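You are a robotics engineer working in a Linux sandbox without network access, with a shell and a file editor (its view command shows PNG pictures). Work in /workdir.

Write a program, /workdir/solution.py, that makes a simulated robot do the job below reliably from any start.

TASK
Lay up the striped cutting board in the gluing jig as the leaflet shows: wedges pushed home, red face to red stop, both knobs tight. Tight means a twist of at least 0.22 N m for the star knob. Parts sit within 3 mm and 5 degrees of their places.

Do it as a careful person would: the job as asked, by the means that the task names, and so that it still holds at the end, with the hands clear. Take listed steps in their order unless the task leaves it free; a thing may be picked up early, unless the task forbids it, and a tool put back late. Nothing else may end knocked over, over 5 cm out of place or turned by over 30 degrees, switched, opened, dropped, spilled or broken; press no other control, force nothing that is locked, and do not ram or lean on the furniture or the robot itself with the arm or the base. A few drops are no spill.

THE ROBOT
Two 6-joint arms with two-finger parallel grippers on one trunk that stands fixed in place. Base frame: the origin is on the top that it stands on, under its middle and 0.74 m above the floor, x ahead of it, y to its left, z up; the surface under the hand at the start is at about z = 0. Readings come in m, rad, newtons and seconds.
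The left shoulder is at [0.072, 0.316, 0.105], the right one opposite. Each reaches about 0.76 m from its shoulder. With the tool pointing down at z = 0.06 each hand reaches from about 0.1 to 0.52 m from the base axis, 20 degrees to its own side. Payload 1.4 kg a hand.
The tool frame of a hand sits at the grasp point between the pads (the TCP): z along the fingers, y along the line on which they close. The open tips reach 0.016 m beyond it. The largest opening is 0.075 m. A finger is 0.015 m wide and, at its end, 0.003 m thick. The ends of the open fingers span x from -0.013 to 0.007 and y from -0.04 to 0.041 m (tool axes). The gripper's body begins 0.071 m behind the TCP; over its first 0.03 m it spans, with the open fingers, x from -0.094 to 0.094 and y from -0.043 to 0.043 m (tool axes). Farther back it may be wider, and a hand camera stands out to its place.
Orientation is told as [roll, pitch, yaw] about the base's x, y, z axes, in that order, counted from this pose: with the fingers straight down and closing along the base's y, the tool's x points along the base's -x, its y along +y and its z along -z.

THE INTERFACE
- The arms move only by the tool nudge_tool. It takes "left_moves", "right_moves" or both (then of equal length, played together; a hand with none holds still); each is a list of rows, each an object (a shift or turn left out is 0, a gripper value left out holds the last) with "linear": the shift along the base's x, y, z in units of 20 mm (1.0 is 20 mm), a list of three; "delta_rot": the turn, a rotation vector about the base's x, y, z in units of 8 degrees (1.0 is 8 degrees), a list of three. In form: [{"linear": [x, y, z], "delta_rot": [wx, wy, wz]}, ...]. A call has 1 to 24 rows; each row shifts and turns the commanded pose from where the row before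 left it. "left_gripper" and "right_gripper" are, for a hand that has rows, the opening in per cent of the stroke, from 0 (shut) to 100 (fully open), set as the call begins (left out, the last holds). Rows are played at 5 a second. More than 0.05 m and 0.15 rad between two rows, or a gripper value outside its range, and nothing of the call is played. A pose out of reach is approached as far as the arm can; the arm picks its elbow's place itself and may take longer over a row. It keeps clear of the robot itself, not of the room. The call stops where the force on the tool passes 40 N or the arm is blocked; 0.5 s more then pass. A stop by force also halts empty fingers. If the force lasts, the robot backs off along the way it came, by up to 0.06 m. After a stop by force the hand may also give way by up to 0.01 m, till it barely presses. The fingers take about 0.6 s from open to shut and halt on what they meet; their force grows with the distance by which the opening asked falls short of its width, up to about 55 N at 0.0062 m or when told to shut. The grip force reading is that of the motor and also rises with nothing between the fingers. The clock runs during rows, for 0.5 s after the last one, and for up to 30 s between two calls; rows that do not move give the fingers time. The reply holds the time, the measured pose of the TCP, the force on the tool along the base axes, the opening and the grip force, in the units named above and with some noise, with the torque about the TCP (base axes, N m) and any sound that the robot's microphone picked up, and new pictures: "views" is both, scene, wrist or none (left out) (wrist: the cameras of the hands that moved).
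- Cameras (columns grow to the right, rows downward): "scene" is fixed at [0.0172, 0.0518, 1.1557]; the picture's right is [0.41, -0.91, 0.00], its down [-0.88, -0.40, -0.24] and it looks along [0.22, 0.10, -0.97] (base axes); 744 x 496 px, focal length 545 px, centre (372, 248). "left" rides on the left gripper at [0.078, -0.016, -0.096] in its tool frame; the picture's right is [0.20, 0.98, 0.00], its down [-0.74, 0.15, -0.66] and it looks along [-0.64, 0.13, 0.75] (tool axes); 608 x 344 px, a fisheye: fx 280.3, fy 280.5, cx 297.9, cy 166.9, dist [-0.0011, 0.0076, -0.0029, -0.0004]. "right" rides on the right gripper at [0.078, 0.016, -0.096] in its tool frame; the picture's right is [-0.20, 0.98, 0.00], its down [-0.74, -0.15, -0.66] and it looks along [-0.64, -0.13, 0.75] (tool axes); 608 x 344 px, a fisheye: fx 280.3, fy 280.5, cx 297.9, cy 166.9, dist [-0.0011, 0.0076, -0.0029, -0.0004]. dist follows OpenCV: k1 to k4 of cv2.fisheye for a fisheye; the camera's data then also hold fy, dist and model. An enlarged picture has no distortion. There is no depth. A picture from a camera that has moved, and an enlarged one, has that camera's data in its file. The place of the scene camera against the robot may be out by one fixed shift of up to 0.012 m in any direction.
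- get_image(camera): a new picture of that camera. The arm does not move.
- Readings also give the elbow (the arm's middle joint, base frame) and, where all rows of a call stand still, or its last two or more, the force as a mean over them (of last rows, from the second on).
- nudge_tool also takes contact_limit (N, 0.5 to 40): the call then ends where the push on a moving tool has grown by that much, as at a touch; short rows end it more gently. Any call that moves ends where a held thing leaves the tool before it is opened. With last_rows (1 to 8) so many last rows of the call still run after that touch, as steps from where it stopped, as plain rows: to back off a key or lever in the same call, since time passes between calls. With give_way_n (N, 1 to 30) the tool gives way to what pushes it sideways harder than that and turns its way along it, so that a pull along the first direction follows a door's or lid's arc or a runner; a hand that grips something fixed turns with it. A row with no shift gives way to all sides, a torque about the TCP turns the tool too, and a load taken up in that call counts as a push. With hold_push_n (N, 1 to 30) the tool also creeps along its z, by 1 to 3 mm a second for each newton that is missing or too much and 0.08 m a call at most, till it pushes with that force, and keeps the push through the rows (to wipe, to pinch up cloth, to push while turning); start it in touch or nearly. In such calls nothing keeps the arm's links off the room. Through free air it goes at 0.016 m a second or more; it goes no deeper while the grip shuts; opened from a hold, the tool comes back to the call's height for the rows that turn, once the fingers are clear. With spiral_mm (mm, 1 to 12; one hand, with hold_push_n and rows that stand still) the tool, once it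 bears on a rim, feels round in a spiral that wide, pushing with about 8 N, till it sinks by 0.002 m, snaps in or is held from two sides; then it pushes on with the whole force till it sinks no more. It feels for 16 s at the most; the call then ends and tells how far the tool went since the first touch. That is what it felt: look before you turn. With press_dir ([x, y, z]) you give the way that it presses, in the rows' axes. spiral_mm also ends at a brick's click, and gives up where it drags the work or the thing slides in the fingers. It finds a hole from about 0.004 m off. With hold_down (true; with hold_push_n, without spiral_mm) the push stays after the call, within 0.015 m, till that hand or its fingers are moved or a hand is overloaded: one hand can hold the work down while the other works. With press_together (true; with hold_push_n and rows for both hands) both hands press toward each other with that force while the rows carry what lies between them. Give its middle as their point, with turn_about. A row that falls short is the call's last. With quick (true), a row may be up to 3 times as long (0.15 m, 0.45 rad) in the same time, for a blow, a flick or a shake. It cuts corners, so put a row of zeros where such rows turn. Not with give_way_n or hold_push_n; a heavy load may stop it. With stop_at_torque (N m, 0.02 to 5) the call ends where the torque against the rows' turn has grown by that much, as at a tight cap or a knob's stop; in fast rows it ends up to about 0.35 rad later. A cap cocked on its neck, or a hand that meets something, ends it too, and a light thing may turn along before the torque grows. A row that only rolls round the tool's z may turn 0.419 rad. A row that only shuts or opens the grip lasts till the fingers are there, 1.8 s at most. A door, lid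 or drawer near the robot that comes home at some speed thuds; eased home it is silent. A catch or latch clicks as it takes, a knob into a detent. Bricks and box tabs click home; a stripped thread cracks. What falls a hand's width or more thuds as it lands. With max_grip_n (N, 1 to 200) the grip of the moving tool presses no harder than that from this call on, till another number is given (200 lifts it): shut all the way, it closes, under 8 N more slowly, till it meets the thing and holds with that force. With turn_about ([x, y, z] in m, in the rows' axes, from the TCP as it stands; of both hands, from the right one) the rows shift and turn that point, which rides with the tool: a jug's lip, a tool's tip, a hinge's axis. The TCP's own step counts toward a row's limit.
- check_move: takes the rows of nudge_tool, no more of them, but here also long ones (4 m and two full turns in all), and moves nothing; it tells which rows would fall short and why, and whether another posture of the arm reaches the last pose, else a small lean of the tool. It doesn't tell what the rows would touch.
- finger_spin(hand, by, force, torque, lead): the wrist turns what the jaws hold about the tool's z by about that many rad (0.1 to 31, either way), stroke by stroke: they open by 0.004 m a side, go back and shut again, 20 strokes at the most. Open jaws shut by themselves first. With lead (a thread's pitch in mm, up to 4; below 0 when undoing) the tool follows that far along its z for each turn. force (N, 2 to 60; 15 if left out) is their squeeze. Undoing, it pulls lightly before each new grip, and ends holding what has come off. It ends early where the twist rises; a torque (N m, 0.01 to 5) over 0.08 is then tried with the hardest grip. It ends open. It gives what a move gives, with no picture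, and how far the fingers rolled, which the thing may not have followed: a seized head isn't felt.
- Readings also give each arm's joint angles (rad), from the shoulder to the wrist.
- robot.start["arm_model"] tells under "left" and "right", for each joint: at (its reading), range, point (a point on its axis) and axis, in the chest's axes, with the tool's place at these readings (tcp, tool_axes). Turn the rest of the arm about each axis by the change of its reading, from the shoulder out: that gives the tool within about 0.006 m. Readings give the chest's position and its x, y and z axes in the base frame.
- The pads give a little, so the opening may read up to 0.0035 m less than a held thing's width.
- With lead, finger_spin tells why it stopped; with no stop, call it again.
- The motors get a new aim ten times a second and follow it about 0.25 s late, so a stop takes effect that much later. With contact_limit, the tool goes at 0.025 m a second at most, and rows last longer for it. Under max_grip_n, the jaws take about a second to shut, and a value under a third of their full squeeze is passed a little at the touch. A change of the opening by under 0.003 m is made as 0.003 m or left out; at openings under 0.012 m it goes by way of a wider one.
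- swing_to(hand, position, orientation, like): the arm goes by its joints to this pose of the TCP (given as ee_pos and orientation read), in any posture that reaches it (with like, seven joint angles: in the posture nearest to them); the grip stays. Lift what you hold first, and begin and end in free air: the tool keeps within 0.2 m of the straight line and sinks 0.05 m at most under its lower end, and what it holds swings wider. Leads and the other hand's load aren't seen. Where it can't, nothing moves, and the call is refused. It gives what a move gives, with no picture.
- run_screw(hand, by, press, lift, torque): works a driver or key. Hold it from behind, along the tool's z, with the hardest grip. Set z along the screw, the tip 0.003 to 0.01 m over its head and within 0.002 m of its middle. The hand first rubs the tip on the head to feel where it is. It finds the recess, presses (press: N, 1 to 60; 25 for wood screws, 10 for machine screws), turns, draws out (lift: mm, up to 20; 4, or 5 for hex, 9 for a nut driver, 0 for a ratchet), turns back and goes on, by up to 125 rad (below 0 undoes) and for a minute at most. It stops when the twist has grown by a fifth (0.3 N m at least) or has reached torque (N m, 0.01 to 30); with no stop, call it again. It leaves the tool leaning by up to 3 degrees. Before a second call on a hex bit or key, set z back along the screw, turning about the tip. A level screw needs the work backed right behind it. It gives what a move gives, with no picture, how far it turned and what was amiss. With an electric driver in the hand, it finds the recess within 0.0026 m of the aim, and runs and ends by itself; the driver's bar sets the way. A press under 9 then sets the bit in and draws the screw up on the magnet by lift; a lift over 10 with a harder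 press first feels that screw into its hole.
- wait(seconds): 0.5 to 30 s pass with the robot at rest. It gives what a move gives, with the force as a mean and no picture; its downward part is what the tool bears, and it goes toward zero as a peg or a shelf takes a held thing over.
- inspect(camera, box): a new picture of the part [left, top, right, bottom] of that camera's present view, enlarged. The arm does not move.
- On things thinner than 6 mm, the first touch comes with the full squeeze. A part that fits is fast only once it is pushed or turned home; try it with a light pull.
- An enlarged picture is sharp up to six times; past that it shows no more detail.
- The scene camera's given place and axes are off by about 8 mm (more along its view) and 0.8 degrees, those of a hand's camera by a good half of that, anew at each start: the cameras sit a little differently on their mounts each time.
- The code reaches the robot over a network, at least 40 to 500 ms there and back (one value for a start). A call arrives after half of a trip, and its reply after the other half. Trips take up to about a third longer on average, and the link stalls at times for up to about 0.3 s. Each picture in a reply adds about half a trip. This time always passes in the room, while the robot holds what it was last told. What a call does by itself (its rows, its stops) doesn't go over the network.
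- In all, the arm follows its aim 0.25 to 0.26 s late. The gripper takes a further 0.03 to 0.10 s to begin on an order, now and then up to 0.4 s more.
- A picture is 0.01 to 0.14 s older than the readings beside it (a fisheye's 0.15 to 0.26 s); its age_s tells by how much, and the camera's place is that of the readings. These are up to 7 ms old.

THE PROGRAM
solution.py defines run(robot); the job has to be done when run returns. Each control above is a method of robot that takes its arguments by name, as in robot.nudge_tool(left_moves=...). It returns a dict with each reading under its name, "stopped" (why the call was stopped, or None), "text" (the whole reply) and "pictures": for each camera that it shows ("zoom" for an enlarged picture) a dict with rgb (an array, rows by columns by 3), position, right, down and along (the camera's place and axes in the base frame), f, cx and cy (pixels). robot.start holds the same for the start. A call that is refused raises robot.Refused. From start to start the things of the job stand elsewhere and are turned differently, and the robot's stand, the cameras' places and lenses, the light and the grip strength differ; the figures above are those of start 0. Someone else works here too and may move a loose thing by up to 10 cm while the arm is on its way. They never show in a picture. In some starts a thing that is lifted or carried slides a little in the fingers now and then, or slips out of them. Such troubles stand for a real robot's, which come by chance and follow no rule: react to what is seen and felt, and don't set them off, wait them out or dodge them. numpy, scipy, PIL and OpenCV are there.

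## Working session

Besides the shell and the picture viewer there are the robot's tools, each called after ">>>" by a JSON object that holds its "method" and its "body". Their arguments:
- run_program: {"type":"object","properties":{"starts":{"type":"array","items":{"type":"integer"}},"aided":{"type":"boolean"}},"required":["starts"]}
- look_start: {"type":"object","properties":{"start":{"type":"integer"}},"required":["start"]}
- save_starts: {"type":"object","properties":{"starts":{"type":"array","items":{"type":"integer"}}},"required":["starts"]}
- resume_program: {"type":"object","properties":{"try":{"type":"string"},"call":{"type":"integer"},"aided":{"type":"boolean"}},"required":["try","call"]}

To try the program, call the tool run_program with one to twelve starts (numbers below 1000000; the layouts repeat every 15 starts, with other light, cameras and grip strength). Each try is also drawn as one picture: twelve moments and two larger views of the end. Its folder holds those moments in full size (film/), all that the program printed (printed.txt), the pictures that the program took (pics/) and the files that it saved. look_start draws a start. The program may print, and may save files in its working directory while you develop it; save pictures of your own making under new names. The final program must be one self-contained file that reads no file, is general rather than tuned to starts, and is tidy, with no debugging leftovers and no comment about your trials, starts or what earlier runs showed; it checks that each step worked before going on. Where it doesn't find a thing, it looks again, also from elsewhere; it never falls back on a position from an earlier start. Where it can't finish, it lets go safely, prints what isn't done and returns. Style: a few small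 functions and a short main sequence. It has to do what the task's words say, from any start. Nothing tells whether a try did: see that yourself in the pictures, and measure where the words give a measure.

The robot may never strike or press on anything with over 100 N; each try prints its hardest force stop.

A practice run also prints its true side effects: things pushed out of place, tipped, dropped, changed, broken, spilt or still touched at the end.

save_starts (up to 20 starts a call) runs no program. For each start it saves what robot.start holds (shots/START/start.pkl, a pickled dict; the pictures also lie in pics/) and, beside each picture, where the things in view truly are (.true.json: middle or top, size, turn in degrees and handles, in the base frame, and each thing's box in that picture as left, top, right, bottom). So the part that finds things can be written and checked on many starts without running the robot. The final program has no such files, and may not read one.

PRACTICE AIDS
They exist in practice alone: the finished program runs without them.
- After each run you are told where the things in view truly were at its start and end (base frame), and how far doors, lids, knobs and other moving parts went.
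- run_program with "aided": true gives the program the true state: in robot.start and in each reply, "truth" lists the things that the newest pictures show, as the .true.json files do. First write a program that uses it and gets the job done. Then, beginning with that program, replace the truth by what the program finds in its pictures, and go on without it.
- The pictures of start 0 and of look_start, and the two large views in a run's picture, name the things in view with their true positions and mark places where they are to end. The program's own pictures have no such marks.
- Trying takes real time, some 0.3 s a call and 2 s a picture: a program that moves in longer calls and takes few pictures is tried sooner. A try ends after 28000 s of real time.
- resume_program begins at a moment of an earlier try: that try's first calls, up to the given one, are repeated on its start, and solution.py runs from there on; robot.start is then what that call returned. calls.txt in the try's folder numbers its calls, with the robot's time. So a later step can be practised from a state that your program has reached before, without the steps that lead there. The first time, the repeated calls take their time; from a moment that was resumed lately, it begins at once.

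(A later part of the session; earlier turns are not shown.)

```bash
cd /workdir && ls && wc -l src/*.py && cat dev/mk.sh && ls runs | tail -20
```

```text
__pycache__
dev
pics
runs
shots
solution.py
src
start0
  214 src/c1.py
  443 src/c2.py
  163 src/c3.py
  191 src/c4.py
  656 src/c5.py
 1667 total
#!/bin/bash
# usage: mk.sh UPTO [RESUME_PKL] [experiment.py]   |  mk.sh final
cd /workdir
if [ "$1" = final ]; then cat src/c[1-9].py > solution.py; exit; fi
{ cat src/c[1-9].py dev/h.py; echo "UPTO=$1"; if [ -n "$2" ]; then echo "RESUME='/workdir/$2'"; else echo "RESUME=None"; fi; [ -n "$3" ] && cat $3; } > solution.py
python3 -m py_compile solution.py && echo ok
034_start36
034_start39
034_start42
035_start45
035_start48
035_start49
035_start52
035_start53
035_start56
036_start105
036_start108
036_start109
036_start112
036_start113
036_start114
036_start116
037_start120
037_start121
037_start122
037_start124
```

```bash
cd /workdir && cat src/c1.py src/c4.py
```

```text
"""Lay up the striped cutting board in its gluing jig.

Lengths are in mm, angles in rad, and a pose is a 4 x 4 matrix.  The hand cameras find every thing by its
colours and edges.  One Kalman filter holds both where the things are and how far each arm's readings are
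off, so every picture also makes the arms more exact.
"""
import collections
import contextlib
import copy
import functools
import itertools

import cv2
import numpy as np
from scipy.linalg import block_diag
from scipy.ndimage import gaussian_filter
from scipy.spatial import ConvexHull
from scipy.spatial.distance import cdist
from scipy.spatial.transform import Rotation

inv, norm, DEG = np.linalg.inv, np.linalg.norm, np.pi / 180
RANDOM = np.random.default_rng(0)


class Trouble(Exception):
    """A step did not work."""


# ---------------------------------------------------------------- geometry

def pose(x=0, y=0, z=0, rx=0, ry=0, rz=0):
    T = np.eye(4)
    T[:3, :3], T[:3, 3] = cv2.Rodrigues(np.array([rx, ry, rz], float))[0], (x, y, z)
    return T


def poses(rows):
    T = np.tile(np.eye(4), (len(rows), 1, 1))
    T[:, :3, :3], T[:, :3, 3] = Rotation.from_rotvec(rows[:, 3:]).as_matrix(), rows[:, :3]
    return T


def twist(T):
    """The six numbers that pose() turns into T."""
    return np.concatenate([T[:3, 3], cv2.Rodrigues(T[:3, :3])[0][:, 0]])


def apply(T, points):
    return points @ T[:3, :3].T + T[:3, 3]


def between(A, B, share):
    T = A @ pose(0, 0, 0, *share * twist(inv(A) @ B)[3:])
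    T[:3, 3] += share * (B - A)[:3, 3]
    return T


def apart(A, B):
    """The distance and the angle between two poses."""
    step = twist(inv(A) @ B)
    return np.array([norm(step[:3]), norm(step[3:])])


def unit(v):
    return v / np.maximum(norm(v, axis=-1, keepdims=True), 1e-9)


def box(xs, ys, zs):
    return list(itertools.product(xs, ys, zs))


def drum(x, y, radius, zs, sides=16):
    return [(x + radius * np.cos(a), y + radius * np.sin(a), z) for a in np.arange(sides) * 2 * np.pi / sides for z in zs]


class Shape:
    """A union of convex solids, each given as (colour, corners); later solids paint over earlier ones."""

    def __init__(self, *solids):
        self.hulls = [ConvexHull(np.array(corners, float)) for _, corners in solids]
        self.colours = np.array([colour for colour, _ in solids])
        faces = [np.unique(hull.equations.round(6), axis=0) for hull in self.hulls]
        self.planes, self.firsts = np.concatenate(faces), np.cumsum([0] + [len(f) for f in faces[:-1]])
        self.corners = np.concatenate([hull.points for hull in self.hulls])
        self.low, self.high = self.corners.min(0), self.corners.max(0)
        self.middle, self.size = (self.low + self.high) / 2, norm(self.high - self.low)
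        self.long = self.high[0] > 5 * self.high[1]
        self.mark = 'brass' if 'brass' in self.colours else self.colours[0]

    def distances(self, points):
        """How far each point lies at least outside each solid."""
        return np.maximum.reduceat(points @ self.planes[:, :3].T + self.planes[:, 3], self.firsts, axis=1)

    def hides(self, eye, points, margin=.3):
        slope = (points - eye) @ self.planes[:, :3].T
        t = -(self.planes[:, :3] @ eye + self.planes[:, 3] + margin) / np.where(abs(slope) < 1e-9, 1e-9, slope)
        enter = np.maximum.reduceat(np.where(slope < 0, t, 0), self.firsts, axis=1)
        leave = np.minimum.reduceat(np.where(slope >= 0, t, 1), self.firsts, axis=1)
        return (enter.clip(0) < leave.clip(None, 1)).any(1)

    def edges(self):
        """Points along the edges: place, direction, both faces' normals, solid, edge number, count on that edge."""
        rows = []
        for solid, hull in enumerate(self.hulls):
            for i, k in itertools.product(range(len(hull.simplices)), range(3)):
                j = hull.neighbors[i, k]
                n1, n2 = hull.equations[[i, j], :3]
                if j > i and n1 @ n2 < .9999:
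                    a, b = hull.points[np.delete(hull.simplices[i], k)]
                    steps, number = int(norm(b - a) / 1.5) + 1, len(rows)
                    rows += [(a + (b - a) * (s + .5) / steps, unit(b - a), n1, n2, solid, number, s - steps // 2)
                             for s in range(steps)]
        columns = [np.array(column) for column in zip(*rows)]
        depth, solid = self.distances(columns[0]), columns[4]
        twin = (self.colours == self.colours[solid, None]) & (np.arange(len(self.hulls)) != solid[:, None])
        keep = ~(depth < np.where(twin, .05, -.05)).any(1) & (self.colours[solid] != 'unseen')
        return [column[keep] for column in columns]

    def skin(self):
        """Points strewn over the bare surface: place, normal, colour."""
        rows = []
        for solid, hull in enumerate(self.hulls):
            a, b, c = hull.points[hull.simplices].transpose(1, 0, 2)
            area = norm(np.cross(b - a, c - a), axis=1)
            face = RANDOM.choice(len(area), int(np.clip(hull.area / 60, 100, 2000)), p=area / area.sum())
            places = (RANDOM.dirichlet([1, 1, 1], len(face))[..., None] * hull.points[hull.simplices[face]]).sum(1)
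            depth = self.distances(places)
            keep = (depth[:, :solid] > -.01).all(1) & (depth[:, solid + 1:] > .01).all(1)
            rows += [(p, n, self.colours[solid]) for p, n in zip(places[keep], hull.equations[face[keep], :3])]
        return [np.array(column) for column in zip(*rows)]

    def feelers(self):
        """Points that stand for the whole shape in a test for room."""
        if self.size > 1000:
            return self.corners
        return np.concatenate([self.corners, self.edges[0][self.edges[6] % 8 == 0], self.skin[0][::8]])


def clearance(movers, obstacles, least=25):
    """The least distance between two lists of (shape, pose), counted up to least."""
    for (a, A), (b, B) in itertools.product(movers, obstacles):
        if norm(apply(A, a.middle) - apply(B, b.middle)) < (a.size + b.size) / 2 + least:
            for one, other, T in ((a, b, inv(B) @ A), (b, a, inv(A) @ B)):
                points = apply(T, one.feelers)
                near = points[((points > other.low - least) & (points < other.high + least)).all(1)]
                least = min(least, other.distances(near).min()) if len(near) else least
    return least


# ---------------------------------------------------------------- the things
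# A part's frame lies under its middle, and the fingers close along its y.  The jig's frame lies on the bench
# under the middle of the fence's inner face, with x toward the fence.

STRIPS = {'cherry': 28, 'maple': 18, 'walnut': 30, 'padauk': 14}
LAY_UP = ['cherry', 'maple', 'walnut', 'padauk', 'maple', 'cherry']
PLATE, STRIP_TOP, CAUL_TOP, STUD_TOP = 18, 48, 73, 100
RAIL_Y, STOP_Y, STUD_X, HOLE_X = 120.7, 78, (14.6, -187.8), 101.5

SHAPES = {wood: Shape((wood, box((-120, 120), (-w / 2, w / 2), (0, 30)))) for wood, w in STRIPS.items()}
SHAPES['caul'] = Shape(('oak', box((-119.5, 119.5), (-16.15, 16.15), (0, 25))),
                       *[('hole', drum(x, 0, 5.2, (-.1, 25.1))) for x in (-HOLE_X, HOLE_X)])
SHAPES['wedge'] = Shape(('beech', box((-10.9, 19), (-15, 15), (0,)) + box((-19, 19), (-15, 15), (64.8,))),
                        ('red', box((-11, -10), (-14.9, 14.9), (0,)) + box((-19.1, -11), (-14.9, 14.9), (64.9,))))
LOBE = np.array([(0, 0, 13.6), (0, 0, 24.2)] + [(r * s * np.cos(a * DEG), side * r * s * np.sin(a * DEG), z) for side in (1, -1)
                                              for a, r in ((4, 20), (11, 19.1), (30, 16.9)) for s, z in ((1, 13.6), (1, 22.2), (.85, 24.2))])
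SHAPES['knob'] = Shape(('black', drum(0, 0, 10.1, (-.2, 13.7))), *[('black', apply(pose(rz=k * np.pi / 3), LOBE)) for k in range(6)],
                       ('brass', drum(0, 0, 6.9, (20, 24.3))), ('bore', drum(0, 0, 4, (-.4, 24.4))))
SHAPES['jig'] = Shape(
    ('white', box((-208, 29.7), (-140, 140), (1, PLATE))), ('pine', box((0, 29.7), (-140, 140), (PLATE, 46.4))),
    ('pine', box((-203.8, -174), (-15.5, 15.5), (PLATE, 46.2))),
    *[('pine', box((-125.6, 0), (s * RAIL_Y, s * 139.8), (PLATE, 28))) for s in (1, -1)],
    *[('red', box((-206, -164.6), (y - 22, y + 22), (PLATE,)) + box((-206, -169.1), (y - 22, y + 22), (54.5,)))
      for y in (STOP_Y, -STOP_Y)],
    *[('steel', drum(x, 0, 4, (46, STUD_TOP - 1), 12) + drum(x, 0, 3, (STUD_TOP,), 12)) for x in STUD_X])
SHAPES['leaflet'] = Shape(('white', box((-96, -94), (-210, 210), (0,)) + box((46, 48), (-210, 210), (266,))),
                          ('unseen', box((-93, 96), (-200, 200), (0,)) + box((39,), (-200, 200), (245,))))
SHAPES['tub'] = Shape(('white', drum(0, 0, 52, (0, 84))), ('orange', drum(0, 0, 59, (84, 93))),
                      ('white', drum(0, 0, 43, (92, 93.1))))
BENCH = Shape(('grey', box((-1500, 1500), (-1500, 1500), (-300, 0))))
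WALL = Shape(('white', box((280, 400), (-1500, 1500), (0, 900))))
MAST = Shape(('black', drum(0, 0, 47, (0, 95))), ('black', drum(0, 0, 25, (95,)) + drum(-130, 0, 60, (600,))))

FINGER = [(13.7, 7, -5.25, -.45, 2), (-14.4, 8.15, -30.4, .57, 6.3), (-50, 9.2, -59.9, 2.5, 20.6), (-56.5, 6.15, -75.4, 2.9, 24.2)]
TIP = 15


@functools.cache
def fingers(gap):
    """Both fingers in the tool's frame; a row of FINGER is a section: z, front x, back x, inner y, outer y."""
    cuts = [[box(row[1:3], (s * (gap / 2 + row[3]), s * (gap / 2 + row[4])), row[:1]) for row in FINGER] for s in (1, -1)]
    return Shape(*[('black', a + b) for side in cuts for a, b in zip(side, side[1:])])


@functools.cache
def palm(gap):
    return Shape(*[('black', box((-92, 7), (s * (gap / 2 + 2), s * (gap / 2 + 25)), (-70, -56))) for s in (1, -1)],
                 ('black', box((-92, 7), (-46, 46), (-84, -62))), ('black', drum(-44, 0, 28, (-200, -80), 8)))


@functools.cache
def camera_mount(sign):
    return Shape(('black', box((74, 102), (-18 * sign - 14, -18 * sign + 14), (-122, -94)) + box((-20,), (-15, 15), (-170, -130))))


def hand(gap, sign):
    return [fingers(round(gap)), palm(round(gap)), camera_mount(sign)]


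LIMBS = [Shape(('white', corners)) for corners in (
    drum(0, 0, 45, (-105, 30), 8), drum(0, 0, 42, (-30, 295), 8),
    box((-30, 275), (-38, 38), (25, 95)) + box((-30, 30), (-38, 38), (-30,)), box((-35, 35), (-40, 40), (-105, 30)))]


# ---------------------------------------------------------------- moving

def lookout(heading, turn):
    """A high posture in which the hand's camera looks straight down."""
    return np.array([heading, -.1, -.1, -.1, .7 * turn, -1.9 * turn])


def way_up(tool):
    """The steepest way on which open fingers slide off what lies between them."""
    return unit((0, 0, 1) - tool[:3, 1] * tool[2, 1])


class Arm(Linkage):
    """An arm that goes to true poses, leading its joints by as much as friction holds them back."""
    STIFFNESS = np.array([80, 80, 80, 20, 10, 10]) * 1000

    def __init__(self, robot, room, side):
        super().__init__(room.filter, side)
        self.robot, self.room, self.held = robot, room, None
        self.read(robot.start)
        self.aim = self.goal = self.parked = self.q

    @property
    def other(self):
        return self.room.arms[self.side == 'left']

    def read(self, reply):
        self.reply, j, s = reply, reply[f'{self.side}_joint angles'], self.sign
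        self.q = np.array([-s * j[0], j[1], j[3] - np.pi / 2, j[4] - np.pi / 2, s * (j[5] - np.pi / 2), s * j[6]])
        self.gap, self.moment = reply[f'{self.side}_finger_gap'] * 1000, reply[f'{self.side}_moment'][2]
        return reply

    def nudge(self, rows, **options):
        try:
            return self.read(self.robot.nudge_tool(**{f'{self.side}_moves': rows}, **options))
        except self.robot.Refused as refusal:
            raise Trouble(f'a move was refused: {refusal}') from refusal

    def grip(self, gap):
        self.nudge([{}] * 5, **{f'{self.side}_gripper': float(np.clip(gap / .75, 0, 100))})

    def look(self):
        return Picture(self, self.nudge([{}], views='wrist')['pictures'][self.side])

    def relax(self):
        """Command the pose in which the arm is: it stops pressing, and its command is known exactly again."""
        self.goal, reading = self.q, lambda name: self.reply[f'{self.side}_{name}']
        try:
            self.read(self.robot.swing_to(hand=self.side, position=reading('ee_pos'), orientation=reading('orientation'),
                                          like=reading('joint angles')))
            self.aim = self.goal
        except self.robot.Refused:
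            self.command([self.goal], 30)

    def command(self, aims, step):
        """Lead the command through these joint positions, in rows of at most step."""
        way = [chain(self.base, self.aim)[-1]]
        for aim in aims:
            count = int(max(*apart(way[-1], chain(self.base, aim)[-1]) / (step, .13), *abs(aim - self.aim) / .11)) + 1
            way += [chain(self.base, q)[-1] for q in np.linspace(self.aim, aim, count + 1)[1:]]
            self.aim = aim
        rows = [{'linear': list((B - A)[:3, 3] / 20), 'delta_rot': list(twist(B @ inv(A))[3:] / (8 * DEG))}
                for A, B in zip(way, way[1:])] + [{}] * 2
        for first in range(0, len(rows), 24):
            stopped = self.nudge(rows[first:first + 24])['stopped']
            if stopped or self.dropped():
                self.aim = self.goal = self.q
                raise Trouble(f'the {self.held.kind} has slipped out' if self.dropped() else f'the {self.side} arm {stopped}')

    def load(self):
        return [(self.held.shape, self.held.local)] if self.held else []

    def dropped(self):
        return self.held and self.gap < 8

    def lag(self, q, way):
        """How far friction, which grows with the reach, and the load keep the joints from their command."""
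        frames = chain(pose(), q)
        reach = norm((frames[4] + .6 * frames[2])[:2, 3]) / 500
        lag = (way * (.2, .15 + 1.1 * reach, .8, .57, .65, .6) - (0, .15, .12, 0, 0, 0)) * DEG
        if self.held:
            middle, weight = apply(frames[-1] @ self.held.local, self.held.shape.middle), 6.4e-6 * self.held.shape.hulls[0].volume
            lag += [np.cross(middle - T[:3, 3], (0, 0, weight)) @ T[:3, axis] for T, (axis, _) in zip(frames, LINKS)] / self.STIFFNESS
        return lag

    def lead(self, path, step):
        """Bring the joints along this path."""
        aims, ahead = [], self.aim - self.goal
        for q in path:
            change, self.goal = q - self.goal, q
            short = self.lag(q, np.sign(change)) - ahead
            ahead = ahead + short * (1 - np.exp(-abs(change) / np.where(short * change > 0, .2 * DEG, 2 * DEG)))
            aims.append(np.clip(q + ahead, LOWEST, HIGHEST))
        self.command(aims, step)

    def move(self, *targets, step=8):
        """Go straight to each of these poses in turn."""
        path = []
        for A, B in zip([self.tool(self.goal), *targets], targets):
            count = int(max(apart(A, B) / (step, step / 300))) + 1
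            path += [self.solve(between(A, B, (k + 1) / count), -.05) for k in range(count)]
        if any(q is None for q in path):
            raise Trouble(f'a move is out of reach for the {self.side} arm')
        self.lead(path, 30)

    def settle(self, T, shifts, turns=(1, 1, 1), at=np.eye(4), tries=12):
        """Go to a pose in free air, and correct it until the frame at, which rides with the tool, misses its place
        by no more than these shifts (mm) and turns (degrees)."""
        tolerance = np.r_[shifts, np.multiply(turns, DEG)]
        if apart(self.tool(self.goal), T) @ (1, 100) > .1:
            self.move(T)
        for attempt in range(tries):
            miss = twist(inv(self.tool() @ at) @ T @ at)
            better = self.solve(self.tool() @ at @ pose(*miss * (abs(miss) > tolerance / 2)) @ inv(at), -.1)
            if better is None or (abs(miss) < tolerance * max(1, attempt / 5)).all():
                break
            if norm(self.reply[f'{self.side}_contact_force']) > 22:
                raise Trouble(f'the {self.side} hand has met something')
            self.command([self.aim + (better - self.q).clip(-DEG, DEG)], 30)

    def body(self, q, gap=None):
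        """The arm's limbs, then its hand, as (shape, pose)."""
        frames = self.frames(q)
        return list(zip(LIMBS, frames)) + [(shape, frames[-1]) for shape in hand(self.gap if gap is None else gap, self.sign)]

    def obstacles(self, but=()):
        return self.room.solids(self.held, *but) + self.other.body(self.other.parked)

    def leeway(self, q, obstacles, gap=None, load=(), least=25):
        """How far the arm, with the (shape, pose in the tool) that it carries, is from touching anything."""
        body = self.body(q, gap)
        front = body[4:] + [(shape, body[-1][1] @ local) for shape, local in load]
        return clearance(front, body[:2], clearance(body[2:4] + front, obstacles, least))

    def route(self, goal):
        """Joint positions from here to the goal, past all that is known."""
        others = self.other.body(self.other.q) + [(BENCH, pose())]
        leeway = functools.partial(self.leeway, obstacles=self.obstacles() + others, load=self.load(), least=18)
        ends = [(q, leeway(q)) for q in (self.goal, goal)]
        for attempt in range(600):
            spread, vias = min(attempt / 60, 1) * (1 + attempt / 500), []
            for share in (RANDOM.uniform(0, .4), RANDOM.uniform(.6, 1)):
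                shift = spread * RANDOM.normal((0, -.2, -.05, 0, 0, 0), (.2, .2, .25, .2, .1, .5))
                shift[3] -= shift[1] + shift[2]
                vias.append(np.clip(self.goal + share * (goal - self.goal) + shift, LOWEST + .05, HIGHEST - .05))
            path = [q for a, b in zip([self.goal, *vias], [*vias, goal])
                    for q in np.linspace(a, b, int(norm((b - a) * (1.5, 1.5, 1, .7, .6, .5)) / .08) + 2)[1:]]
            if all(leeway(q) > min(17, *[room - 1 + 40 * norm(q - end) for end, room in ends])
                   for q in RANDOM.permutation(path)):
                return [*vias, goal]
        raise Trouble(f'the {self.side} arm finds no free way')

    def travel(self, goal):
        """Go by a free way to a posture or a pose."""
        goal = goal if goal.ndim == 1 else self.solve(goal, 0)
        if goal is None:
            raise Trouble(f'a place is out of reach for the {self.side} arm')
        if norm(goal - self.goal) > .01:
            self.relax()
            self.lead(self.route(goal), 35)

    def above(self, T, height):
        """A pose this much higher than T, leaning outward and drawn back as far as the reach demands.  For a hand
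        that is rolled far to its side, the way up is square to the line on which the fingers close."""
        (x, y), up = unit((T - self.base)[:2, 3]), height * (way_up(T) if abs(T[2, 1]) > .6 else np.array([0, 0, 1]))
        for back, lean in itertools.product(np.array([0, .3, -.3, .6, -.6, 1]) * height, np.arange(0, .6, .05)):
            U = pose(*T[:3, 3] + up - (x * back, y * back, 0), y * lean, -x * lean) @ pose(*-T[:3, 3]) @ T
            if self.solve(U, .04) is not None:
                return U
        return pose(*up) @ T

    def rise(self, height):
        targets = [self.above(self.tool(self.goal), z) for z in (min(height, 35), height)]
        self.move(*[T for T in targets if self.solve(T, 0) is not None], step=10)

    def first_free(self, targets, obstacles, gap=None):
        """The number of the first of these poses that is within reach and leaves room."""
        for number, T in enumerate(targets):
            q = self.solve(T, .04)
            if q is not None and self.leeway(q, obstacles, gap, self.load()) > 5:
                return number
        raise Trouble(f'there is no room for the {self.side} hand')

    def park(self):
        """Go to a high posture at the arm's own side, unless it holds something."""
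        if not self.held:
            postures = [lookout(self.sign * heading, self.sign) for heading in (.7, .3, 0, -.3, -.6)]
            self.parked = next((q for q in postures if self.leeway(q, self.obstacles(), least=80) > 60), postures[-1])
            self.travel(self.parked)
```

```bash
cd /workdir && sed -n 1,340p src/c5.py
```

```text
# ---------------------------------------------------------------- finding

LOOKOUTS = {'left': [lookout(*view) for view in ((.4, -1), (-.1, -1), (-.5, -1), (-.8, 1), (-.3, 1), (.2, 1), (.7, 1))],
            'right': [np.array([.5, .1, -.2, -.1, 1.05, -1.9])]
            + [lookout(*view) for view in ((.4, 1), (-.1, 1), (.9, -1), (.5, -1), (.2, -1))]}


def seat_camera(arm):
    """Learn from its view of the fingers how the camera sits on the hand."""
    picture, own = arm.look(), Thing(arm.filter, 'fingers', fingers(round(arm.gap, 1)))
    own.put(pose(), [.1] * 3 + [.001] * 3, arm)
    bare = copy.copy(picture)
    bare.mask_hand([palm(round(arm.gap))])
    bare.measure(own, least=.7)
    picture.mask_hand([own.shape, palm(round(arm.gap))])
    return picture


def far_looks(arm):
    """Pictures from those of the arm's lookouts that have room."""
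    for q in LOOKOUTS[arm.side]:
        if arm.side == 'left' or arm.leeway(q, arm.obstacles(), least=60) > 50:
            arm.travel(q)
            yield seat_camera(arm)
    arm.park()


def close_looks(room, point):
    """Pictures of a place from three sides, taken by the nearer hand."""
    arm = min(room.arms, key=lambda arm: norm(point - arm.base[:3, 3]))
    x, y = point[:2] - arm.base[:2, 3]
    spot = pose(*arm.base[:2, 3], rz=np.arctan2(y, x)) @ pose(np.clip(np.hypot(x, y), 230, 470))
    arm.other.park()
    for turn in RANDOM.normal((-1.1, 0, 1.1), .15):
        views = [arm.above(spot @ pose(rz=turn * share) @ pose(-back) @ DOWN, height)
                 for share in (1, .6, .3) for height in (145, 190) for back in (100, 50, 0)]
        arm.travel(views[arm.first_free(views, arm.obstacles())])
        yield arm.look()


def survey(room):
    """Look over the bench with both hands and find the things on it."""
    pictures = []
    for arm in room.arms:
        arm.rise(45)
    for arm in room.arms:
        for picture in far_looks(arm):
            pictures.append(picture)
            if room.all('jig'):
                room.follow(picture, room.jig)
            elif len(pictures) >= 4:
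                room.discover(pictures, ['jig'])
        if not room.all('jig'):
            raise Trouble('the jig is not to be seen')
        room.discover(pictures, ['leaflet'])
    room.discover(pictures, WANTED)
    room.top = ConvexHull(np.concatenate([apply(thing.T, thing.shape.corners)[:, :2] for thing in room.things]
                                         + [[arm.base[:2, 3] for arm in room.arms]])).equations


def look_at_place(room, part, place):
    """A close picture of a part's place in the jig."""
    arm, middle = room.left, apply(room.jig.T @ place, part.shape.middle)
    turn = np.arctan2(*arm.T[1::-1, 0])
    views = [arm.above(pose(*middle, rz=turn + more) @ pose(-back) @ DOWN, 100)
             for back in ((80, 40, 0) if part.shape.long else (20, 0)) for more in (np.pi, 0, 2.5, -2.5)]
    arm.other.park()
    arm.travel(views[arm.first_free(views, arm.obstacles())])
    picture = arm.look()
    picture.measure(room.jig, room.things, .4)
    return picture


def knob_height(room, knob):
    """How far above its place a knob is seen on its stud; without end if it is not there."""
    picture, forget = look_at_place(room, knob, knob.place), knob.remember()
    for turn in (0, 20, 40):
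        knob.put(knob.place @ pose(z=3, rz=turn * DEG), (.5, .5, 4, .005, .005, .15), room.jig)
        if picture.measure(knob, room.things, .64):
            return (knob.local - knob.place)[2, 3]
    forget()
    return np.inf


def find(room, part):
    """Look for a part that is not where it was: close to the best guess, and failing that all over the bench."""
    if part.kind == 'knob' and knob_height(room, part) < 20:
        return
    for attempt, least in enumerate((.68, .66, .64, .6)):
        if attempt == 2:
            room.right.park()
            pictures = [*far_looks(room.left), *far_looks(room.right)]
            for picture in pictures:
                room.follow(picture, room.jig)
            if not room.seek(pictures, part, room.jig.middle, 650, .35):
                room.hunt(pictures, part, room.jig.middle, 650)
        pictures = list(close_looks(room, part.middle))
        for picture in pictures:
            room.refresh(picture, part)
        if room.hunt(pictures, part, part.middle, 250) > least:
            return
    raise Trouble(f'the {part.kind} is not to be seen')


# ---------------------------------------------------------------- taking and putting down

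DROP = {'wedge': 32, 'caul': 58, 'knob': 32}
Hold = collections.namedtuple('Hold', 'cost reach seat width fits')
Plan = collections.namedtuple('Plan', 'cost arm hold gap tool way_in')


@functools.cache
def holds(kind):
    """The ways to hold a part, the best first.  The tool's pose on the part is reach at first, and seat once the
    pads have turned the part square to them; fits tells whether it can be fitted in that hold."""
    slants = list(itertools.product((0, 10, 20, 32, 45), (0, 11) if kind == 'knob' else (0, 11, 22, 32)))
    if kind == 'knob':
        spots = [(0, pose(z=24), 37.2, True), (3, pose(z=28), 37.2, False), (4, pose(z=26, rz=np.pi / 6), 40, False)]
    elif kind == 'wedge':
        spots = [(2 * (k % 2) + (60 - z) / 8, pose(z=z, rz=k * np.pi / 2), 30 + 8 * (k % 2), k == 0 and z == 60)
                 for k in range(4) for z in (60, 45)]
    else:
        best, height, width, thickness = (-57, 23, 32, 25) if kind == 'caul' else (22, 27, STRIPS[kind], 30)
        on_side = pose(z=thickness / 2, rx=np.pi / 2) @ pose(z=18 - width / 4)
        spots = [(abs(x) / 5, pose(best + x, z=height), width, True) for x in (0, 10)]
        spots += [((x / 40) ** 2, pose(x, z=height), width, False) for x in (0, -25, 25, -50, 50, -75, 75, -95, 95)]
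        spots += [(abs(x + 60) / 20, pose(x) @ on_side, thickness, False) for x in (-60, -45, -80, -100, 75, 95)]
    if not SHAPES[kind].long:
        slants += [(lean, 0) for lean in (52, 60, 70, 90, 112, 135, 142, 150, 180)]
    slants, found = sorted({(a * lean, b * roll) for lean, roll in slants for a in (1, -1) for b in (1, -1)}), []
    for (cost, T, width, fits), (lean, roll) in itertools.product(spots, slants):
        reach, seat = [T @ pose(z=-10, rx=r * DEG) @ pose(ry=lean * DEG) @ pose(z=10) @ DOWN for r in (roll, 0)]
        found.append(Hold(cost + abs(lean) / 8 + abs(roll) / 4, reach, seat, width, fits and abs(lean) <= (32 if kind == 'knob' else 10)))
    return sorted(found, key=lambda hold: hold.cost)


def best_opening(arm, T, width, obstacles):
    """The leeway of the open hand at T, and the gap that gives it."""
    q = arm.solve(T, .05)
    if q is None or arm.solve(pose(z=30) @ T, .02) is None:
        return -1, 0
    obstacles = obstacles + [(BENCH, pose(z=-3))]
    return max((arm.leeway(q, obstacles, gap, least=10), gap) for gap in np.minimum(width + np.array([28, 18, 11, 6]), 75))


def fitting_place(arm, part, seat):
    """The way round in which a part that is held like this can be brought to its place in the jig, or None."""
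    reach = lambda P, z: arm.solve(pose(z=z) @ arm.room.jig.T @ P @ seat, .08)
    options = [P for P in likenesses(part.kind, part.place) if P[2, 2] > .9 and arm.side == 'left'
               and reach(P, 0) is not None and reach(P, DROP.get(part.kind, 20)) is not None]
    return min(options, key=lambda P: abs(reach(P, 0)[5]), default=None)


def plan_grasp(arms, part, T, most=np.inf, shunned=(), liked=()):
    """The best way to take a part that lies at T, with the tool rather near the liked poses than near the shunned.
    A way that needs a second grasp before fitting costs over 25."""
    best, alike = Plan(most, *[None] * 5), likenesses(part.kind, T)
    near = lambda tool, others: sum((apart(tool, other) < (22, .3)).all() for other in others)
    for hold, arm in itertools.product(holds(part.kind), arms):
        ways = [U for U in alike if (U @ hold.reach)[2, 2] < -.6] if hold.cost < best.cost else []
        direct = ways and hold.fits and fitting_place(arm, part, hold.seat) is not None
        cost = hold.cost + (0 if direct else 25 + (arm.side == 'right'))
        for U in ways if cost < best.cost else ():
            tool = U @ hold.reach
            leeway, gap = best_opening(arm, tool, hold.width, arm.obstacles([part]) + [(part.shape, U)])
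            if leeway > 1:
                total = (cost + max(8 - leeway, 0) ** 2 / 2 + abs(arm.solve(tool)[5]) / 2 + 2 * (arm.solve(tool, .15) is None)
                         + 3 * near(tool, shunned) ** 2 + 5 * (len(liked) - near(tool, liked)))
                if total < best.cost:
                    best = Plan(total, arm, hold, gap, tool, way_up(U @ hold.seat))
    return best


def upright(part):
    """The part's pose if it stands upright on the bench, else None."""
    T = max(likenesses(part.kind, part.T), key=lambda U: U[2, 2])
    return pose(*T[:2, 3], rz=np.arctan2(T[1, 0], T[0, 0])) if -8 < T[2, 3] < 4 and T[2, 2] > .994 else None


def still_there(room, picture, part):
    """Look whether a part lies as it did, or stands upright not far from there."""
    T, along = upright(part), 50 if part.shape.long else 3
    if T is None:
        part.put(part.local, (along, 3, 3, .03, .03, .03), part.holder)
    else:
        part.put(T, (along, 2.5, .3, .003, .003, .04))
    return picture.measure(part, room.things, .65) or T is not None and room.seek([picture], part, part.middle, 130, .45)


def approach(room, part):
    """Bring an open hand close over the part, looking at it twice on the way; returns the plan for the grasp."""
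    for _ in range(6):
        plan = plan_grasp([arm for arm in room.arms if not arm.held], part, part.T, shunned=part.tried)
        arm = plan.arm
        if arm is None:
            raise Trouble(f'no hand can get at the {part.kind}')
        part.tried.append(plan.tool)
        arm.other.park()
        arm.grip(75)
        arm.travel(arm.above(plan.tool, 90))
        for height in (90, 30):
            picture = arm.look()
            room.refresh(picture, part)
            if not still_there(room, picture, part):
                raise Trouble(f'the {part.kind} is gone')
            before, plan = plan, plan_grasp([arm], part, part.T, shunned=part.tried[:-1], liked=[plan.tool])
            if plan.arm is None or (apart(plan.tool, before.tool) > (height / 3, .4)).any():
                break
            if height < 90:
                return plan
            low = pose(*30 * plan.way_in) @ plan.tool
            if arm.leeway(arm.solve(low, -.1), arm.obstacles()) < 8:
                arm.grip(plan.gap)
            arm.move(low)
        arm.rise(50)
    raise Trouble(f'the {part.kind} is not seen well')


def check_hold(arm):
    """Look where the held part sits in the hand; it may have slid."""
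    part, picture = arm.held, arm.look()
    for least, (shift, turn) in itertools.product((.8, .68, .55), ((2, .03), (7, .15))):
        part.put(part.local, (8 if part.kind == 'caul' else 2.5 if part.shape.long else shift, .7, shift, .01, turn, .007), arm)
        if picture.measure(part, arm.room.things, least):
            return picture
    raise Trouble(f'the {part.kind} is not in the hand as it should be')


def pick(room, part):
    """Take the part from where it lies, or from the other hand, and lift it; returns the arm that has it."""
    _, arm, hold, gap, T, way_in = approach(room, part)
    arm.grip(gap)
    arm.settle(pose(*24 * way_in) @ T, (2.5, 1.5, 2), at=pose(z=TIP))
    arm.move(T, step=6)
    if (arm.T - T)[2, 3] < 10:
        arm.settle(T, (5, 5, 3), (4, 4, 4), tries=2)
    if (arm.T - T)[2, 3] > 6:
        raise Trouble(f'a finger has landed on something at the {part.kind}')
    arm.grip(0)
    if not -4.5 < arm.gap - hold.width < 2.5:
        raise Trouble(f'the fingers have missed the {part.kind}')
    if arm.other.held:
        release(arm.other, 20)
        arm.other.park()
    part.put(pose(*(inv(arm.T) @ T)[:3, 3] * (1, 0, 1)) @ inv(hold.seat), np.zeros(6), arm)
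    arm.held = part
    arm.rise(80)
    if part.kind == 'cherry' and (arm.gap > 28.4) != (hold.width > 29):  # only the fingers can tell its two widths apart
        part.put(part.local @ pose(z=15, rx=np.pi / 2) @ pose(z=-15), np.zeros(6), arm)
    check_hold(arm)
    part.tried.clear()
    return arm


def release(arm, extra):
    """Open the fingers a little and draw them out."""
    part = arm.held
    part.put(part.T, (3, 3, 2, .02, .02, .03))
    arm.held = None
    arm.grip(arm.gap + extra)
    arm.relax()
    arm.rise(90)
    arm.grip(75)


def on_its_side(arm):
    return arm.held.shape.long and abs(arm.held.local[1, 2]) > .7


def resting_pose(arm, seat, righted):
    """A pose on the bench for the part that is held in this seat: upright as nearly as the hand allows, or else with
    the fingers straight down."""
    axis = unit(np.cross(seat[:3, 2], (0, 0, -1)))
    for angle in np.arange(0 if righted else np.arccos(-seat[2, 2].clip(-1, 1)), 4, .02):
        T = pose(0, 0, 0, *angle * axis)
        T[2, 3] = -apply(T, arm.held.shape.corners)[:, 2].min()
        if not righted or clearance([(piece, T @ seat) for piece in hand(arm.gap, arm.sign)], [(BENCH, pose())]) > 3:
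            break
    return T @ seat @ arm.held.local


def free_spot(arm, righted):
    """A bare spot on the bench where the held part can be put down, if possible for the left hand to take and fit."""
    room, part, options = arm.room, arm.held, []
    seats = [inv(U) for U in likenesses(part.kind, part.local)]
    rests = [resting_pose(arm, seat, righted) for seat in seats if seat[2, 2] < min(other[2, 2] for other in seats) + .5]
    obstacles = arm.obstacles()
    has_room = lambda q: q is not None and arm.leeway(q, obstacles, arm.gap + 10, least=8) > 7
    for x, y, turn in RANDOM.uniform((110, -400, -np.pi), (500, 600, np.pi), (40000, 3)):
        if len(options) < 200 and (room.top @ (x, y, 1)).max() < -20:
            spot = pose(x, y, rz=turn)
            T = spot @ rests[RANDOM.integers(len(rests))]
            q = arm.solve(T @ inv(part.local), .1)
            space = 0 if q is None else clearance([(part.shape, T)], obstacles + [(LIMBS[0], arm.base)], 45)
            options += [(space - norm((T - part.T)[:2, 3]) / 40, spot, T)] * int(space > 12 and has_room(q))
    for most, (_, spot, T) in itertools.product((3, 20, 60), sorted(options, key=lambda option: -option[0])):
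        tool = T @ inv(part.local)
        if (has_room(arm.solve(pose(z=28) @ tool)) and has_room(arm.solve(arm.above(tool, 80)))
                and plan_grasp(room.arms, part, spot, most).arm):
            return T
    if righted:
        return free_spot(arm, False)
    raise Trouble(f'there is no room to put down the {part.kind}')


def put_down(arm):
    """Put the held part on a free spot, pressing it lightly so that it does not fall."""
    arm.other.park()
    part, spot = arm.held, free_spot(arm, not on_its_side(arm))
    arm.travel(arm.above(spot @ inv(part.local), 80))
    with contextlib.suppress(Trouble):
        arm.room.refresh(check_hold(arm))
    with contextlib.suppress(Trouble):
        arm.move(*[pose(z=z) @ spot @ inv(part.local) for z in (28, -5)], step=6)
    release(arm, 15)


def hold_out(arm):
    """Hold a long part out to the other hand, with its top toward that."""
    tools = [pose(x, 0, z, rx=arm.sign * np.pi / 4) @ inv(U) for z in (115, 150) for x in (300, 340, 260)
             for U in likenesses(arm.held.kind, arm.held.local)]
    arm.travel(tools[arm.first_free(tools, arm.obstacles())])
    arm.parked = arm.goal
    check_hold(arm)


def fetch(room, part):
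    """Get the part into the left hand, by way of the other hand or the bench if need be; returns its place, the
    right way round."""
    for _ in range(5):
        arm = pick(room, part)
        seat = inv(part.local)
        place = fitting_place(arm, part, seat)
        if place is not None and any((apart(hold.seat, seat) < (11, .2)).all() for hold in holds(part.kind) if hold.fits):
            return place
        if on_its_side(arm):
            hold_out(arm)
            continue
```

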